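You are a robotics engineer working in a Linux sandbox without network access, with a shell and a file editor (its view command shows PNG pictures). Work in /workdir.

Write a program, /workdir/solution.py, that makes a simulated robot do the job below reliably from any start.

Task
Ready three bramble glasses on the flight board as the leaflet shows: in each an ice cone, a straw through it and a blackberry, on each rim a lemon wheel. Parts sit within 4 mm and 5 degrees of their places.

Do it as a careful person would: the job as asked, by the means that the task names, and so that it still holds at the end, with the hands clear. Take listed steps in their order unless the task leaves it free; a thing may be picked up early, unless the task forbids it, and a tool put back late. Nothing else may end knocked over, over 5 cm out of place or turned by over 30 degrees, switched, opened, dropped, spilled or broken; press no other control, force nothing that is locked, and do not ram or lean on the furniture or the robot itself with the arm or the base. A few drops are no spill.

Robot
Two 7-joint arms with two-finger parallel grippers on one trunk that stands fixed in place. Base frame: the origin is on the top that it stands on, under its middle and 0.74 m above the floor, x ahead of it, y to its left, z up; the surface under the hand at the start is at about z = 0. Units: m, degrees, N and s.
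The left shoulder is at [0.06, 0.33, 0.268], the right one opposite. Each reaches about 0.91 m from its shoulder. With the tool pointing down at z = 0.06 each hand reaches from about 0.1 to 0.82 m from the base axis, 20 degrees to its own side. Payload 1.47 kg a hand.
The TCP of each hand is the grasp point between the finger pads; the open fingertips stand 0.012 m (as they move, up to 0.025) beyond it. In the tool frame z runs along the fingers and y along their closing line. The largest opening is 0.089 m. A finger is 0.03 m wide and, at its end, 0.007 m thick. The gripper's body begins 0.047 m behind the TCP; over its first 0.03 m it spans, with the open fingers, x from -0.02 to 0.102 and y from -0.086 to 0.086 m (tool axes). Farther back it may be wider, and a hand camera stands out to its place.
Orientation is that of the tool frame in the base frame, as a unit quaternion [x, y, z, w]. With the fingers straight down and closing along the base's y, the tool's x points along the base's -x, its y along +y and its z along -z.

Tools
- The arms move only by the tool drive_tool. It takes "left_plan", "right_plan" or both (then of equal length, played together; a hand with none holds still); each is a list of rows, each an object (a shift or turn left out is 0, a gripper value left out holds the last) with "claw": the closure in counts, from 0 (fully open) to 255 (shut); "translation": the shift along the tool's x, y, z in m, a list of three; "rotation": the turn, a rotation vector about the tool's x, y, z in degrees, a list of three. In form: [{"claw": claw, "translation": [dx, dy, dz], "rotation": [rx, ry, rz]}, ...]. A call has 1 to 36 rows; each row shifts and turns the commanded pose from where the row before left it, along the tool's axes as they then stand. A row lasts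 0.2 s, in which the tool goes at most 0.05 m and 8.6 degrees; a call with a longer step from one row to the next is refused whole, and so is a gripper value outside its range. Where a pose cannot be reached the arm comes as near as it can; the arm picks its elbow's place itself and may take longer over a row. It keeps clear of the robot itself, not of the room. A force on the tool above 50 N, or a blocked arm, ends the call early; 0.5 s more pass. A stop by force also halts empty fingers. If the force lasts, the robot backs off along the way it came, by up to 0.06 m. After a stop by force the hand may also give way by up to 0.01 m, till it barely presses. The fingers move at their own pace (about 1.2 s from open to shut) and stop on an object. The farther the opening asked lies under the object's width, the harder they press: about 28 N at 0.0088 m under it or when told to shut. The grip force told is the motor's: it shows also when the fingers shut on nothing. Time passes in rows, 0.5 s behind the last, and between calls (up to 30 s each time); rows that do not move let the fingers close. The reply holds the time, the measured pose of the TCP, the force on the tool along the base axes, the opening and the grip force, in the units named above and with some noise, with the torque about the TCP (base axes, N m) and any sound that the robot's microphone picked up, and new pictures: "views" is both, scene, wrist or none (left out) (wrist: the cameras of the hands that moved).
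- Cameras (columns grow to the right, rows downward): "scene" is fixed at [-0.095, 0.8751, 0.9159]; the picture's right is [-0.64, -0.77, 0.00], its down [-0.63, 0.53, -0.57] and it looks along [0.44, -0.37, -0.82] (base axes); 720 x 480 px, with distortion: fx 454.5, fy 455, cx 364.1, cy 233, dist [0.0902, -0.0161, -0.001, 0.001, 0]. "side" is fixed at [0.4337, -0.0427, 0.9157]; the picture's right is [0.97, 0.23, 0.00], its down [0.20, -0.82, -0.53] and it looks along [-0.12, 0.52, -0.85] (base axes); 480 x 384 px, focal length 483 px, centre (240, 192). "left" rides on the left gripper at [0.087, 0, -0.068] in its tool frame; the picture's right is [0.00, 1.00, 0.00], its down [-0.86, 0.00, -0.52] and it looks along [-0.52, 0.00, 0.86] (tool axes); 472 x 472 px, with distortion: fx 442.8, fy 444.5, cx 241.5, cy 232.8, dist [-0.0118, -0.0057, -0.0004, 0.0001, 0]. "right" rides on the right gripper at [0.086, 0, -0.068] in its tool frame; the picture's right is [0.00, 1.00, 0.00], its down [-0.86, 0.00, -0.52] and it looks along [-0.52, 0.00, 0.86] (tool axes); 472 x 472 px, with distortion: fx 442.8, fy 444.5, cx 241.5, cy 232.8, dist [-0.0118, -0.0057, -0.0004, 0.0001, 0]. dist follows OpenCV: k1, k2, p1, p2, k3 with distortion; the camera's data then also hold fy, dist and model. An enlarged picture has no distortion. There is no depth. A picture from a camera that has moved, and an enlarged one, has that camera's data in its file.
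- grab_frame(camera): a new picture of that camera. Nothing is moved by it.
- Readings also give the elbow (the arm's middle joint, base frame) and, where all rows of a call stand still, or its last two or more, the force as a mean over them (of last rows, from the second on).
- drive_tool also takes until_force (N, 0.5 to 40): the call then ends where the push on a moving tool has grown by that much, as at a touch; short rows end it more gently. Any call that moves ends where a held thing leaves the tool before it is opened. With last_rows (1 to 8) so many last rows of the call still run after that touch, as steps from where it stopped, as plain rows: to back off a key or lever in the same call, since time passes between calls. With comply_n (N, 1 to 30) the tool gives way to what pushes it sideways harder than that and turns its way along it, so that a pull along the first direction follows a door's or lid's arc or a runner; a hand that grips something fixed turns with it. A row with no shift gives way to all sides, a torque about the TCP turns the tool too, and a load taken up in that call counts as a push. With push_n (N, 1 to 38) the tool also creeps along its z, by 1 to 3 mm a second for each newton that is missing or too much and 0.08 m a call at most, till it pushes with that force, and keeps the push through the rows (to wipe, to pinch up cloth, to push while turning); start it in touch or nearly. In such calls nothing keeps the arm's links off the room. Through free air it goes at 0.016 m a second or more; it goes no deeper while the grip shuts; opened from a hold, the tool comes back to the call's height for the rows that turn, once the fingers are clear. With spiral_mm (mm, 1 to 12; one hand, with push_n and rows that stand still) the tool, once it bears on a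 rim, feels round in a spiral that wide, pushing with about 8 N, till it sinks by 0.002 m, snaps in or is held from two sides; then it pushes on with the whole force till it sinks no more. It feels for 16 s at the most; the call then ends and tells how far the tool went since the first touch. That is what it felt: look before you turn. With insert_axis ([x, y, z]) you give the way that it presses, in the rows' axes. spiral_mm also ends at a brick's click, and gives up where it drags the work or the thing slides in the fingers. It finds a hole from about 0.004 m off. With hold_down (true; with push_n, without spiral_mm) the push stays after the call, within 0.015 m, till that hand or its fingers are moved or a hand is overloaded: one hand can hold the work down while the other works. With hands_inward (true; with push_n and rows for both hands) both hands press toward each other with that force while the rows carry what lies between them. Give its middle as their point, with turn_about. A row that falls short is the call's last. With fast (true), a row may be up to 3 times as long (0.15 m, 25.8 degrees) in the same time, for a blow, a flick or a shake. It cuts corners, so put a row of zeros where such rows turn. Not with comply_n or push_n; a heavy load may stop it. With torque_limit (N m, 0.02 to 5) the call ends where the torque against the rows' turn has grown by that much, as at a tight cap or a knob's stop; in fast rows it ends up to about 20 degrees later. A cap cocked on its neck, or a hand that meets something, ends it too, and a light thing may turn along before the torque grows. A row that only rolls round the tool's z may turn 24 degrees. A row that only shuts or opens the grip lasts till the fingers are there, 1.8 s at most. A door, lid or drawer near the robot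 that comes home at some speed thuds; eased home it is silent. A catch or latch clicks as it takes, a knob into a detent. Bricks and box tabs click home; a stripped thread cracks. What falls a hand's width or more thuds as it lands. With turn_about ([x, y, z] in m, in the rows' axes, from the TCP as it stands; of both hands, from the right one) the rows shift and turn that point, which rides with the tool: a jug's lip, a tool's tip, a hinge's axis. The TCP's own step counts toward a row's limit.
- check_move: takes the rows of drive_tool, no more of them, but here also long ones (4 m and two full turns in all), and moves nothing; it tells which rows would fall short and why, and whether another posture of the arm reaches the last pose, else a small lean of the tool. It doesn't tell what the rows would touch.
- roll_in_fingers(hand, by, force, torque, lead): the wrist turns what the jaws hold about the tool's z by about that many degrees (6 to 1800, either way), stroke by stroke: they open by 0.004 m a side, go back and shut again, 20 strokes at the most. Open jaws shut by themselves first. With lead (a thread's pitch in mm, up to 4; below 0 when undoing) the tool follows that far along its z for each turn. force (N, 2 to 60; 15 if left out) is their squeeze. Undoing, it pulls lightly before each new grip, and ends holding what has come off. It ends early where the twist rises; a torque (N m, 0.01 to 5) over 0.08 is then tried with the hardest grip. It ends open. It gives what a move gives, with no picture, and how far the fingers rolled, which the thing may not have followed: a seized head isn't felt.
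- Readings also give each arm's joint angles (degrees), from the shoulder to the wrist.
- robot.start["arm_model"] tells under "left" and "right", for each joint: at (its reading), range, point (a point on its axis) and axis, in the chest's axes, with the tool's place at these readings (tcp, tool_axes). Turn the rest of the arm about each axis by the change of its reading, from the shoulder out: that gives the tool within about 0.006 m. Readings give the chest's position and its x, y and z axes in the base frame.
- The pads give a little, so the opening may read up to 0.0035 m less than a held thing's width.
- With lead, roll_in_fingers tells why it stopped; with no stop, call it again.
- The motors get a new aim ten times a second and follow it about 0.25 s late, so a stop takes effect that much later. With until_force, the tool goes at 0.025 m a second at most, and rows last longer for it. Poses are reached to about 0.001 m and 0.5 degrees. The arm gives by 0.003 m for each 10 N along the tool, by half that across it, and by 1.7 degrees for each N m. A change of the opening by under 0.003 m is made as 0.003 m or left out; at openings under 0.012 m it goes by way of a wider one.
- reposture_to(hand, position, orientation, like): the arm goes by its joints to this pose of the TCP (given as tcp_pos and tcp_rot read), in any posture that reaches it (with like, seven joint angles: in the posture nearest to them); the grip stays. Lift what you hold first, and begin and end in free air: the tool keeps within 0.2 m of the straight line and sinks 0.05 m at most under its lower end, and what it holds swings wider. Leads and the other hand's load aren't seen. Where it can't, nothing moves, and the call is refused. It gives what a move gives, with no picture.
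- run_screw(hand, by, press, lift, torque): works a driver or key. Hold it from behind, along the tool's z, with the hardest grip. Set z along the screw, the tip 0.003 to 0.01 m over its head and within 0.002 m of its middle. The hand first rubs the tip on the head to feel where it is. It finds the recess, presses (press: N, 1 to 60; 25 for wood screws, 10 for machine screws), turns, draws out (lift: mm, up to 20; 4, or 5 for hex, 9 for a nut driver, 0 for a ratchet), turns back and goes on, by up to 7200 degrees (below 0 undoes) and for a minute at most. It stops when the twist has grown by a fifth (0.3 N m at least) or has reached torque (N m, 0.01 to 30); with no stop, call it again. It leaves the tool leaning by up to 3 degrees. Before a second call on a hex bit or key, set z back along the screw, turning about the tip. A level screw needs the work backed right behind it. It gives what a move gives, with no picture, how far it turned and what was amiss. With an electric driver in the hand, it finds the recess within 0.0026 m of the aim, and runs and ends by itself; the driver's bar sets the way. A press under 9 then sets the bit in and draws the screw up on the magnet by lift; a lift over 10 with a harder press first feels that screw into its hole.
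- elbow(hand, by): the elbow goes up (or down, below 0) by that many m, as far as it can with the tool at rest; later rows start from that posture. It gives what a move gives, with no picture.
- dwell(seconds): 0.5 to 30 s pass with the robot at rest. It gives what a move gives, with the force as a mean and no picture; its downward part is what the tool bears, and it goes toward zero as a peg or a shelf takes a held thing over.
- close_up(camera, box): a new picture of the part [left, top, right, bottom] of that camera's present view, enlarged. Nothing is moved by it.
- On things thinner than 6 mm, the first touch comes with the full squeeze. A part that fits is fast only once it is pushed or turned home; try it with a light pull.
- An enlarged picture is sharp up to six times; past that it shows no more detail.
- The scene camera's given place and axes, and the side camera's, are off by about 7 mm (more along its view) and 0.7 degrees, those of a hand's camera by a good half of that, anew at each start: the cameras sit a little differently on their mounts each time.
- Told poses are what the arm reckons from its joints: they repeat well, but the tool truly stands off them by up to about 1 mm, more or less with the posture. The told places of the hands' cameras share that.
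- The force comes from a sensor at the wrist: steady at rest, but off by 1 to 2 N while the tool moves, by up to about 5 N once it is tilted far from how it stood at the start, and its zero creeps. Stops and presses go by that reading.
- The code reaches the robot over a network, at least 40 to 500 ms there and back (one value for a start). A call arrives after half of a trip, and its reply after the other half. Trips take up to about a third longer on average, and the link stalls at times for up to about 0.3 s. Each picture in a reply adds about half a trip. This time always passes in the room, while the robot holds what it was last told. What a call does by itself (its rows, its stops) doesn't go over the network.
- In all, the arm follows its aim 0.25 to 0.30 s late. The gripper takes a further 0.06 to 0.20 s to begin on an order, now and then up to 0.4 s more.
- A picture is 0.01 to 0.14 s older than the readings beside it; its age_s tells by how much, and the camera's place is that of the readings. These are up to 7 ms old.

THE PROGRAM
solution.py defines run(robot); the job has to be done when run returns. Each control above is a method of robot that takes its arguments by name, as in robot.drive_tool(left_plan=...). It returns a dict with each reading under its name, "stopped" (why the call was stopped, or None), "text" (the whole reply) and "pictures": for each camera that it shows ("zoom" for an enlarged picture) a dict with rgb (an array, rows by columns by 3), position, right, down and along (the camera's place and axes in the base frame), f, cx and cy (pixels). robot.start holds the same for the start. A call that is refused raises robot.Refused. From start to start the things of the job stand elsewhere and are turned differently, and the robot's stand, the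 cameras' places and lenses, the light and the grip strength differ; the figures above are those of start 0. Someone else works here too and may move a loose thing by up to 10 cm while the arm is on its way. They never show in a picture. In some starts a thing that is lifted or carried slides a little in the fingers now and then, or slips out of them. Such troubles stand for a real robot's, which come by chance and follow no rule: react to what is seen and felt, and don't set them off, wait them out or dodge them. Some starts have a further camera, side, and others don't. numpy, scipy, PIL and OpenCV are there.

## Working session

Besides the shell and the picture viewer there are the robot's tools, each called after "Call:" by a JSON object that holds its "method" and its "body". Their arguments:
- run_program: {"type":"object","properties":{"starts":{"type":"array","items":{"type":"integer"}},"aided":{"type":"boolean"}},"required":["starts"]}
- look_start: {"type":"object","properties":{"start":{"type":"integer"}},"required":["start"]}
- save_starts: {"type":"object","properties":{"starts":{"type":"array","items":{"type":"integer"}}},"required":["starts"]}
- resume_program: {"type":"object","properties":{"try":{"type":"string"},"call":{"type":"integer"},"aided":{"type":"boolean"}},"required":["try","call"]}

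Start 0 reads:
clock: 0.0
left_tcp_pos: [0.4271, 0.4508, 0.3219]
left_tcp_rot: [-0.001, 1.0, 0.0, 0.0]
left_wrist_force: [0.0, 0.0, 0.0]
left_moment: [0.0, 0.0, 0.0]
left_opening: 0.0888
left_finger_force: 0.1
left_joint angles: [-54.3, -21.4, 29.9, 119.6, 10.7, 79.3, 152.0]
left_elbow: [0.044, 0.2629, 0.5569]
right_tcp_pos: [0.3883, 0.0489, 0.3376]
right_tcp_rot: [0.0, 1.0, 0.0, 0.0]
right_wrist_force: [0.0, 0.0, 0.0]
right_moment: [0.0, 0.0, 0.0]
right_opening: 0.0888
right_finger_force: 0.0
right_joint angles: [44.3, 4.5, 5.0, 93.6, -0.4, 81.9, -130.6]
right_elbow: [0.111, -0.274, 0.556]
chest position: [-0.0, -0.0001, 0.2683]
chest axes: [[1.0, -0.0002, 0.0], [0.0002, 1.0, 0.0], [0.0, 0.0, 1.0]]
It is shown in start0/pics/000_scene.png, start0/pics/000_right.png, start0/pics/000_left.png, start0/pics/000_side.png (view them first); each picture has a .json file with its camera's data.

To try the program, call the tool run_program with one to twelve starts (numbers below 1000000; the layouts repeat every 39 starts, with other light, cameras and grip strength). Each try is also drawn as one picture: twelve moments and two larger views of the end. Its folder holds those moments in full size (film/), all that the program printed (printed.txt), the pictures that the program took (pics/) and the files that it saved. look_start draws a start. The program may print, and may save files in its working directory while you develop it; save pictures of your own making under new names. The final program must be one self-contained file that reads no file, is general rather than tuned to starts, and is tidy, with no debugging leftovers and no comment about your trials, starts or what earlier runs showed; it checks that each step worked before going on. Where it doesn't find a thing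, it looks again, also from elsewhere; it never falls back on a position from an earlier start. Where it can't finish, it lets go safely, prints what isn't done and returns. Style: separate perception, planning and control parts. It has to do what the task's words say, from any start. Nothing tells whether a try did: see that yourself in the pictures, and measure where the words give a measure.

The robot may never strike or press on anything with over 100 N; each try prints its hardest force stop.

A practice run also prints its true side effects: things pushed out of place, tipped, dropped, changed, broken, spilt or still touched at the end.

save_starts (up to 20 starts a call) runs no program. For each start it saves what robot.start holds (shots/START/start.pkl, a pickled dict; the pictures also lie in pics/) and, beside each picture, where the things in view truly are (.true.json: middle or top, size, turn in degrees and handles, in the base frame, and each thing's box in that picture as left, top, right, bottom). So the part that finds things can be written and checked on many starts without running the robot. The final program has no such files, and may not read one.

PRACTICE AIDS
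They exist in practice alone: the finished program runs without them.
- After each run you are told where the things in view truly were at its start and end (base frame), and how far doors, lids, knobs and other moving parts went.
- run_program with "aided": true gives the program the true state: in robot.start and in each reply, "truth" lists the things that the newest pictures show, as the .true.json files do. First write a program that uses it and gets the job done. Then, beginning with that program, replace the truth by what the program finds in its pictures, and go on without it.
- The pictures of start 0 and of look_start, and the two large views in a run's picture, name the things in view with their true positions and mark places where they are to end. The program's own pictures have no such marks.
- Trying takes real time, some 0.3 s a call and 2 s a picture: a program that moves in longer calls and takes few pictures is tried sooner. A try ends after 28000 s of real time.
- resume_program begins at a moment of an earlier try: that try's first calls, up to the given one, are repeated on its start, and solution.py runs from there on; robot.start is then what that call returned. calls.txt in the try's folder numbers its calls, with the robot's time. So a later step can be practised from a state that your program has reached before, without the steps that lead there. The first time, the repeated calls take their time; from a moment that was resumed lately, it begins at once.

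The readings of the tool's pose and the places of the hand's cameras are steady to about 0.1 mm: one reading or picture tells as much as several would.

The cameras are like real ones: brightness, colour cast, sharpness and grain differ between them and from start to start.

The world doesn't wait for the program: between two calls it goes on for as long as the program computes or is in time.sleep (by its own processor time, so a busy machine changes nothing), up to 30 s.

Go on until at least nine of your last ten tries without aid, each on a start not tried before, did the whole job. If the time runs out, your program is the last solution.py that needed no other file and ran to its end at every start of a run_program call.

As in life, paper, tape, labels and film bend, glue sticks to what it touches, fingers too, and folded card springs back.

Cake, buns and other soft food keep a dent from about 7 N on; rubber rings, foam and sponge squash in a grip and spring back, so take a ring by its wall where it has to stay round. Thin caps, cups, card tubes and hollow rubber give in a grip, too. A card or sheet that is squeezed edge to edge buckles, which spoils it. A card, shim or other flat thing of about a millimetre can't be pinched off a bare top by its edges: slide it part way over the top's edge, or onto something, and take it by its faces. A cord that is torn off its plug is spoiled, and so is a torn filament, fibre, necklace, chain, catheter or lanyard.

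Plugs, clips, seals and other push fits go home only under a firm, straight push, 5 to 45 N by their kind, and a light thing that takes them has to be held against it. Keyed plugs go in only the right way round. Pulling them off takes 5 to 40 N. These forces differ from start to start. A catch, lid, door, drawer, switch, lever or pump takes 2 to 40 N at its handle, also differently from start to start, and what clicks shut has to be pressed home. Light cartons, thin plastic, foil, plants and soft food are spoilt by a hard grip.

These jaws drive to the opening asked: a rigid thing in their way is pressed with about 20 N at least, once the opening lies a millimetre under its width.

```bash
cd /workdir; ls -laR . | head -50; cat start0/pics/*.json; nproc; free -g; python3 -V
```

```text
.:
total 16
drwxr-xr-x  4 agent agent 4096 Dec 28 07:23 .
drwxr-xr-x 22 root  root  4096 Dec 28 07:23 ..
drwxr-xr-x  2 agent agent 4096 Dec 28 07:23 pics
drwxr-xr-x  3 agent agent 4096 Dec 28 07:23 start0

./pics:
total 8
drwxr-xr-x 2 agent agent 4096 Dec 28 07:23 .
drwxr-xr-x 4 agent agent 4096 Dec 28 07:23 ..

./start0:
total 12
drwxr-xr-x 3 agent agent 4096 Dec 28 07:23 .
drwxr-xr-x 4 agent agent 4096 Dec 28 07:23 ..
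drwxr-xr-x 2 agent agent 4096 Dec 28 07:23 pics

./start0/pics:
total 1416
drwxr-xr-x 2 agent agent   4096 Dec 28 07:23 .
drwxr-xr-x 3 agent agent   4096 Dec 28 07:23 ..
-rw-r--r-- 1 agent agent    276 Jan  1  1970 000_left.json
-rw-r--r-- 1 agent agent 302600 Jan  1  1970 000_left.png
-rw-r--r-- 1 agent agent    276 Jan  1  1970 000_right.json
-rw-r--r-- 1 agent agent 330991 Jan  1  1970 000_right.png
-rw-r--r-- 1 agent agent    275 Jan  1  1970 000_scene.json
-rw-r--r-- 1 agent agent 515802 Jan  1  1970 000_scene.png
-rw-r--r-- 1 agent agent    196 Jan  1  1970 000_side.json
-rw-r--r-- 1 agent agent 270422 Jan  1  1970 000_side.png
{"position": [0.3397, 0.4501, 0.3885], "right": [-0.0028, 1.0, -0.0008], "down": [0.8562, 0.0028, 0.5168], "along": [0.5168, 0.0007, -0.8562], "f": 442.8, "cx": 241.5, "cy": 232.8, "fy": 444.5, "dist": [-0.0118, -0.0057, -0.0004, 0.0001, 0], "model": "radial", "age_s": 0.029}{"position": [0.3009, 0.0486, 0.4053], "right": [-0.0017, 1.0, -0.0001], "down": [0.8562, 0.0016, 0.5167], "along": [0.5167, 0.0008, -0.8562], "f": 442.8, "cx": 241.5, "cy": 232.8, "fy": 444.5, "dist": [-0.0118, -0.0057, -0.0004, 0.0001, 0], "model": "radial", "age_s": 0.034}{"position": [-0.095, 0.8751, 0.9159], "right": [-0.6429, -0.766, 0.0], "down": [-0.6295, 0.5283, -0.5697], "along": [0.4364, -0.3663, -0.8218], "f": 454.5, "cx": 364.1, "cy": 233.0, "fy": 455.0, "dist": [0.0902, -0.0161, -0.001, 0.001, 0], "model": "radial", "age_s": 0.073}{"position": [0.4337, -0.0427, 0.9157], "right": [0.973, 0.2309, 0.0], "down": [0.1955, -0.824, -0.5318], "along": [-0.1228, 0.5174, -0.8469], "f": 483.0, "cx": 240.0, "cy": 192.0, "age_s": 0.104}2
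               total        used        free      shared  buff/cache   available
Mem:               3           0           3           0           0           3
Swap:              0           0           0
Python 3.13.15
```

View /workdir/start0/pics/000_scene.png

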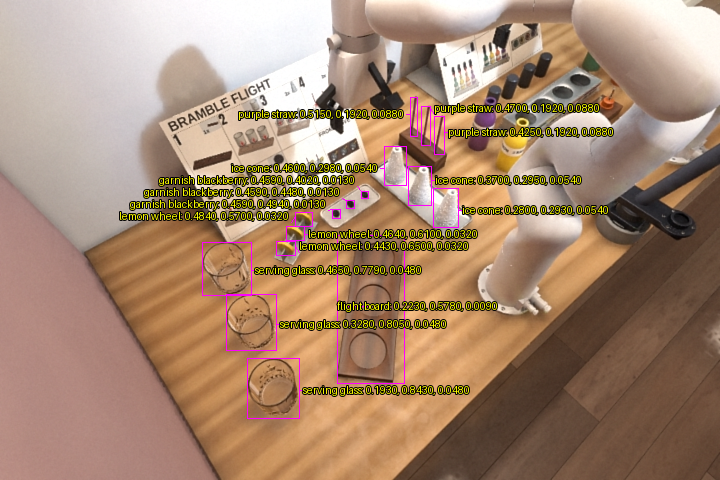

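View /workdir/start0/pics/000_right.png

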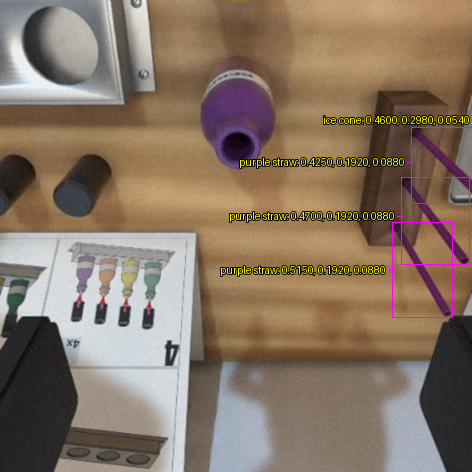

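View /workdir/start0/pics/000_left.png

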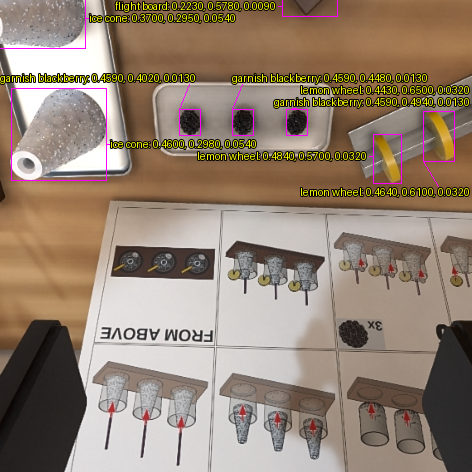

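View /workdir/start0/pics/000_side.png

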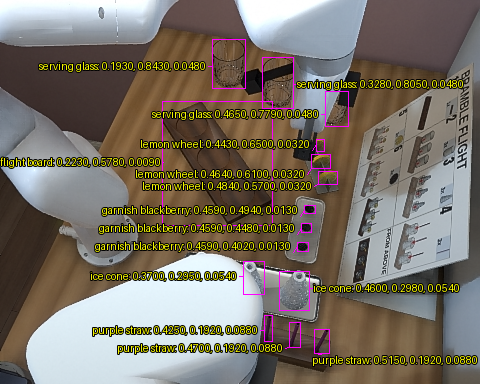

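Call:
{"method": "save_starts", "body": {"starts": [0,1,2,3,4,5,6,7,8,9,10,11,12,13,14,15,16,17,18,19]}}

```text
shots/0: start.pkl, pics/000_scene.true.json, pics/000_right.true.json, pics/000_left.true.json, pics/000_side.true.json
shots/1: start.pkl, pics/000_scene.true.json, pics/000_right.true.json, pics/000_left.true.json, pics/000_side.true.json
shots/2: start.pkl, pics/000_scene.true.json, pics/000_right.true.json, pics/000_left.true.json, pics/000_side.true.json
shots/3: start.pkl, pics/000_scene.true.json, pics/000_right.true.json, pics/000_left.true.json, pics/000_side.true.json
shots/4: start.pkl, pics/000_scene.true.json, pics/000_right.true.json, pics/000_left.true.json, pics/000_side.true.json
shots/5: start.pkl, pics/000_scene.true.json, pics/000_right.true.json, pics/000_left.true.json, pics/000_side.true.json
shots/6: start.pkl, pics/000_scene.true.json, pics/000_right.true.json, pics/000_left.true.json, pics/000_side.true.json
shots/7: start.pkl, pics/000_scene.true.json, pics/000_right.true.json, pics/000_left.true.json, pics/000_side.true.json
shots/8: start.pkl, pics/000_scene.true.json, pics/000_right.true.json, pics/000_left.true.json, pics/000_side.true.json
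shots/9: start.pkl, pics/000_scene.true.json, pics/000_right.true.json, pics/000_left.true.json, pics/000_side.true.json
shots/10: start.pkl, pics/000_scene.true.json, pics/000_right.true.json, pics/000_left.true.json, pics/000_side.true.json
shots/11: start.pkl, pics/000_scene.true.json, pics/000_right.true.json, pics/000_left.true.json, pics/000_side.true.json
shots/12: start.pkl, pics/000_scene.true.json, pics/000_right.true.json, pics/000_left.true.json, pics/000_side.true.json
shots/13: start.pkl, pics/000_scene.true.json, pics/000_right.true.json, pics/000_left.true.json, pics/000_side.true.json
shots/14: start.pkl, pics/000_scene.true.json, pics/000_right.true.json, pics/000_left.true.json, pics/000_side.true.json
shots/15: start.pkl, pics/000_scene.true.json, pics/000_right.true.json, pics/000_left.true.json, pics/000_side.true.json
shots/16: start.pkl, pics/000_scene.true.json, pics/000_right.true.json, pics/000_left.true.json, pics/000_side.true.json
shots/17: start.pkl, pics/000_scene.true.json, pics/000_right.true.json, pics/000_left.true.json, pics/000_side.true.json
shots/18: start.pkl, pics/000_scene.true.json, pics/000_right.true.json, pics/000_left.true.json, pics/000_side.true.json
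shots/19: start.pkl, pics/000_scene.true.json, pics/000_right.true.json, pics/000_left.true.json, pics/000_side.true.json
```

Call:
{"method": "save_starts", "body": {"starts": [20,21,22,23,24,25,26,27,28,29,30,31,32,33,34,35,36,37,38]}}

```text
shots/20: start.pkl, pics/000_scene.true.json, pics/000_right.true.json, pics/000_left.true.json, pics/000_side.true.json
shots/21: start.pkl, pics/000_scene.true.json, pics/000_right.true.json, pics/000_left.true.json, pics/000_side.true.json
shots/22: start.pkl, pics/000_scene.true.json, pics/000_right.true.json, pics/000_left.true.json, pics/000_side.true.json
shots/23: start.pkl, pics/000_scene.true.json, pics/000_right.true.json, pics/000_left.true.json, pics/000_side.true.json
shots/24: start.pkl, pics/000_scene.true.json, pics/000_right.true.json, pics/000_left.true.json, pics/000_side.true.json
shots/25: start.pkl, pics/000_scene.true.json, pics/000_right.true.json, pics/000_left.true.json, pics/000_side.true.json
shots/26: start.pkl, pics/000_scene.true.json, pics/000_right.true.json, pics/000_left.true.json, pics/000_side.true.json
shots/27: start.pkl, pics/000_scene.true.json, pics/000_right.true.json, pics/000_left.true.json, pics/000_side.true.json
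shots/28: start.pkl, pics/000_scene.true.json, pics/000_right.true.json, pics/000_left.true.json, pics/000_side.true.json
shots/29: start.pkl, pics/000_scene.true.json, pics/000_right.true.json, pics/000_left.true.json, pics/000_side.true.json
shots/30: start.pkl, pics/000_scene.true.json, pics/000_right.true.json, pics/000_left.true.json, pics/000_side.true.json
shots/31: start.pkl, pics/000_scene.true.json, pics/000_right.true.json, pics/000_left.true.json, pics/000_side.true.json
shots/32: start.pkl, pics/000_scene.true.json, pics/000_right.true.json, pics/000_left.true.json, pics/000_side.true.json
shots/33: start.pkl, pics/000_scene.true.json, pics/000_right.true.json, pics/000_left.true.json, pics/000_side.true.json
shots/34: start.pkl, pics/000_scene.true.json, pics/000_right.true.json, pics/000_left.true.json, pics/000_side.true.json
shots/35: start.pkl, pics/000_scene.true.json, pics/000_right.true.json, pics/000_left.true.json, pics/000_side.true.json
shots/36: start.pkl, pics/000_scene.true.json, pics/000_right.true.json, pics/000_left.true.json, pics/000_side.true.json
shots/37: start.pkl, pics/000_scene.true.json, pics/000_right.true.json, pics/000_left.true.json, pics/000_side.true.json
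shots/38: start.pkl, pics/000_scene.true.json, pics/000_right.true.json, pics/000_left.true.json, pics/000_side.true.json
```

```bash
cd /workdir; ls -R shots/0; cat shots/0/pics/000_scene.true.json; python3 -c "
import pickle
d=pickle.load(open('shots/0/start.pkl','rb'))
for k,v in d.items():
    if k=='pictures':
        for c,p in v.items(): print(c,{a:(b if a!='rgb' else b.shape) for a,b in p.items()})
    else: print(k,':',v)
"; pip list 2>/dev/null
```

```text
shots/0:
pics
start.pkl

shots/0/pics:
000_left.json
000_left.png
000_left.true.json
000_right.json
000_right.png
000_right.true.json
000_scene.json
000_scene.png
000_scene.true.json
000_side.json
000_side.png
000_side.true.json
{"time_s": 0.0, "things": [{"name": "flight board", "centre": [0.223, 0.578, 0.009], "size": [0.33, 0.11, 0.018], "yaw": 133.0, "tilt": 0, "foot_top_z": [0.0, 0.018], "box": [337, 235, 404, 383]}, {"name": "serving glass", "centre": [0.193, 0.843, 0.048], "size": [0.082, 0.082, 0.096], "yaw": 82.0, "tilt": 0, "foot_top_z": [0.0, 0.096], "box": [247, 358, 299, 418]}, {"name": "ice cone", "centre": [0.28, 0.293, 0.054], "size": [0.058, 0.058, 0.1], "yaw": -88.0, "tilt": 0, "foot_top_z": [0.004, 0.104], "box": [433, 188, 458, 227]}, {"name": "purple straw", "centre": [0.425, 0.192, 0.088], "size": [0.006, 0.006, 0.16], "yaw": -90.0, "tilt": 0, "foot_top_z": [0.008, 0.168], "box": [434, 116, 444, 154]}, {"name": "garnish blackberry", "centre": [0.459, 0.494, 0.013], "size": [0.022, 0.019, 0.018], "yaw": -10.0, "tilt": 0, "foot_top_z": [0.004, 0.022], "box": [332, 209, 340, 218]}, {"name": "lemon wheel", "centre": [0.443, 0.65, 0.032], "size": [0.042, 0.007, 0.041], "yaw": 27.0, "tilt": 0, "foot_top_z": [0.012, 0.053], "box": [276, 241, 295, 255]}, {"name": "serving glass", "centre": [0.465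, 0.779, 0.048], "size": [0.082, 0.082, 0.096], "yaw": 56.0, "tilt": 0, "foot_top_z": [0.0, 0.096], "box": [202, 242, 251, 295]}, {"name": "ice cone", "centre": [0.37, 0.295, 0.054], "size": [0.058, 0.058, 0.1], "yaw": -18.0, "tilt": 0, "foot_top_z": [0.004, 0.104], "box": [408, 166, 431, 205]}, {"name": "purple straw", "centre": [0.47, 0.192, 0.088], "size": [0.006, 0.006, 0.16], "yaw": -90.0, "tilt": 0, "foot_top_z": [0.008, 0.168], "box": [421, 106, 430, 145]}, {"name": "garnish blackberry", "centre": [0.459, 0.448, 0.013], "size": [0.022, 0.019, 0.018], "yaw": -1.0, "tilt": 0, "foot_top_z": [0.004, 0.022], "box": [346, 200, 354, 208]}, {"name": "lemon wheel", "centre": [0.464, 0.61, 0.032], "size": [0.042, 0.007, 0.041], "yaw": 27.0, "tilt": 0, "foot_top_z": [0.012, 0.053], "box": [286, 226, 304, 240]}, {"name": "serving glass", "centre": [0.328, 0.805, 0.048], "size": [0.082, 0.082, 0.096], "yaw": -157.0, "tilt": 0, "foot_top_z": [0.0, 0.096], "box": [226, 294, 276, 350]}, {"name": "ice cone", "centre": [0.46, 0.298, 0.054], "size": [0.058, 0.058, 0.1], "yaw": 52.0, "tilt": 0, "foot_top_z": [0.004, 0.104], "box": [384, 146, 406, 185]}, {"name": "purple straw", "centre": [0.515, 0.192, 0.088], "size": [0.006, 0.006, 0.16], "yaw": -90.0, "tilt": 0, "foot_top_z": [0.008, 0.168], "box": [410, 97, 417, 136]}, {"name": "garnish blackberry", "centre": [0.459, 0.402, 0.013], "size": [0.022, 0.019, 0.018], "yaw": 8.0, "tilt": 0, "foot_top_z": [0.004, 0.022], "box": [361, 191, 368, 198]}, {"name": "lemon wheel", "centre": [0.484, 0.57, 0.032], "size": [0.042, 0.007, 0.041], "yaw": 27.0, "tilt": 0, "foot_top_z": [0.012, 0.053], "box": [295, 212, 312, 226]}]}stopped : None
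text : clock: 0.0
left_tcp_pos: [0.4271, 0.4508, 0.3219]
left_tcp_rot: [-0.001, 1.0, 0.0, 0.0]
left_wrist_force: [0.0, 0.0, 0.0]
left_moment: [0.0, 0.0, 0.0]
left_opening: 0.0888
left_finger_force: 0.1
left_joint angles: [-54.3, -21.4, 29.9, 119.6, 10.7, 79.3, 152.0]
left_elbow: [0.044, 0.2629, 0.5569]
right_tcp_pos: [0.3883, 0.0489, 0.3376]
right_tcp_rot: [0.0, 1.0, 0.0, 0.0]
right_wrist_force: [0.0, 0.0, 0.0]
right_moment: [0.0, 0.0, 0.0]
right_opening: 0.0888
right_finger_force: 0.0
right_joint angles: [44.3, 4.5, 5.0, 93.6, -0.4, 81.9, -130.6]
right_elbow: [0.111, -0.274, 0.556]
chest position: [-0.0, -0.0001, 0.2683]
chest axes: [[1.0, -0.0002, 0.0], [0.0002, 1.0, 0.0], [0.0, 0.0, 1.0]]
clock : 0.0
left_tcp_pos : [0.4271, 0.4508, 0.3219]
left_tcp_rot : [-0.001, 1.0, 0.0, 0.0]
left_wrist_force : [0.0, 0.0, 0.0]
left_moment : [0.0, 0.0, 0.0]
left_opening : 0.0888
left_finger_force : 0.1
left_joint angles : [-54.3, -21.4, 29.9, 119.6, 10.7, 79.3, 152.0]
left_elbow : [0.044, 0.2629, 0.5569]
right_tcp_pos : [0.3883, 0.0489, 0.3376]
right_tcp_rot : [0.0, 1.0, 0.0, 0.0]
right_wrist_force : [0.0, 0.0, 0.0]
right_moment : [0.0, 0.0, 0.0]
right_opening : 0.0888
right_finger_force : 0.0
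right_joint angles : [44.3, 4.5, 5.0, 93.6, -0.4, 81.9, -130.6]
right_elbow : [0.111, -0.274, 0.556]
chest position : [-0.0, -0.0001, 0.2683]
chest axes : [[1.0, -0.0002, 0.0], [0.0002, 1.0, 0.0], [0.0, 0.0, 1.0]]
scene {'position': array([-0.095 ,  0.8751,  0.9159]), 'right': array([-0.6429, -0.766 ,  0.    ]), 'down': array([-0.6295,  0.5283, -0.5697]), 'along': array([ 0.4364, -0.3663, -0.8218]), 'f': 454.5, 'cx': 364.1, 'cy': 233.0, 'fy': 455.0, 'dist': array([ 0.0902, -0.0161, -0.001 ,  0.001 ,  0.    ]), 'model': 'radial', 'age_s': 0.073, 'rgb': (480, 720, 3)}
right {'position': array([0.3009, 0.0486, 0.4053]), 'right': array([-1.7e-03,  1.0e+00, -1.0e-04]), 'down': array([0.8562, 0.0016, 0.5167]), 'along': array([ 5.167e-01,  8.000e-04, -8.562e-01]), 'f': 442.8, 'cx': 241.5, 'cy': 232.8, 'fy': 444.5, 'dist': array([-0.0118, -0.0057, -0.0004,  0.0001,  0.    ]), 'model': 'radial', 'age_s': 0.034, 'rgb': (472, 472, 3)}
left {'position': array([0.3397, 0.4501, 0.3885]), 'right': array([-2.8e-03,  1.0e+00, -8.0e-04]), 'down': array([0.8562, 0.0028, 0.5168]), 'along': array([ 5.168e-01,  7.000e-04, -8.562e-01]), 'f': 442.8, 'cx': 241.5, 'cy': 232.8, 'fy': 444.5, 'dist': array([-0.0118, -0.0057, -0.0004,  0.0001,  0.    ]), 'model': 'radial', 'age_s': 0.029, 'rgb': (472, 472, 3)}
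side {'position': array([ 0.4337, -0.0427,  0.9157]), 'right': array([0.973 , 0.2309, 0.    ]), 'down': array([ 0.1955, -0.824 , -0.5318]), 'along': array([-0.1228,  0.5174, -0.8469]), 'f': 483.0, 'cx': 240.0, 'cy': 192.0, 'age_s': 0.104, 'rgb': (384, 480, 3)}
arm_model : {'left': {'at': [-54.26, -21.36, 29.88, 119.61, 10.69, 79.28, 151.95], 'range': [[-175.0, 175.0], [-116.0, 118.0], [-175.0, 175.0], [-3.0, 181.0], [-175.0, 175.0], [-95.0, 178.0], [-175.0, 175.0]], 'point': [[0.06, 0.33, 0.0], [0.06, 0.33, 0.0], [-0.0023, 0.2434, 0.2729], [0.0437, 0.2625, 0.2895], [0.3597, 0.4151, 0.3007], [0.3597, 0.4151, 0.3007], [0.4268, 0.4509, 0.2038]], 'axis': [[0.0, 0.0, -1.0], [-0.8117, 0.5841, 0.0], [0.2127, 0.2956, -0.9313], [-0.4328, 0.8831, 0.1815], [-0.8667, -0.4629, 0.1857], [-0.4712, 0.882, -0.0008], [-0.0007, 0.0005, 1.0]], 'slides': [False, False, False, False, False, False, False], 'tcp': [0.4269, 0.4508, 0.054], 'tool_axes': [[-1.0, -0.0012, -0.0007], [-0.0012, 1.0, -0.0005], [0.0007, -0.0005, -1.0]]}, 'right': {'at': [44.29, 4.53, 5.04, 93.61, -0.41, 81.86, -130.63], 'range': [[-175.0, 175.0], [-116.0, 118.0], [-175.0, 175.0], [-3.0, 181.0], [-175.0, 175.0], [-95.0, 178.0], [-175.0, 175.0]], 'point': [[0.06, -0.33, 0.0], [0.06, -0.33, 0.0], [0.0766, -0.3138, 0.2921], [0.1107, -0.2741, 0.288], [0.339, -0.0088, 0.3163], [0.339, -0.0088, 0.3163], [0.3885, 0.0489, 0.2194]], 'axis': [[0.0, 0.0, 1.0], [-0.6983, 0.7158, 0.0], [0.0565, 0.0552, 0.9969], [-0.7583, 0.6519, 0.0069], [0.6446, 0.7514, -0.1413], [-0.759, 0.6511, -0.0001], [0.0003, 0.0002, -1.0]], 'slides': [False, False, False, False, False, False, False], 'tcp': [0.3885, 0.0489, 0.0696], 'tool_axes': [[-1.0, 0.0, -0.0003], [0.0, 1.0, 0.0002], [0.0003, 0.0002, -1.0]]}}
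```

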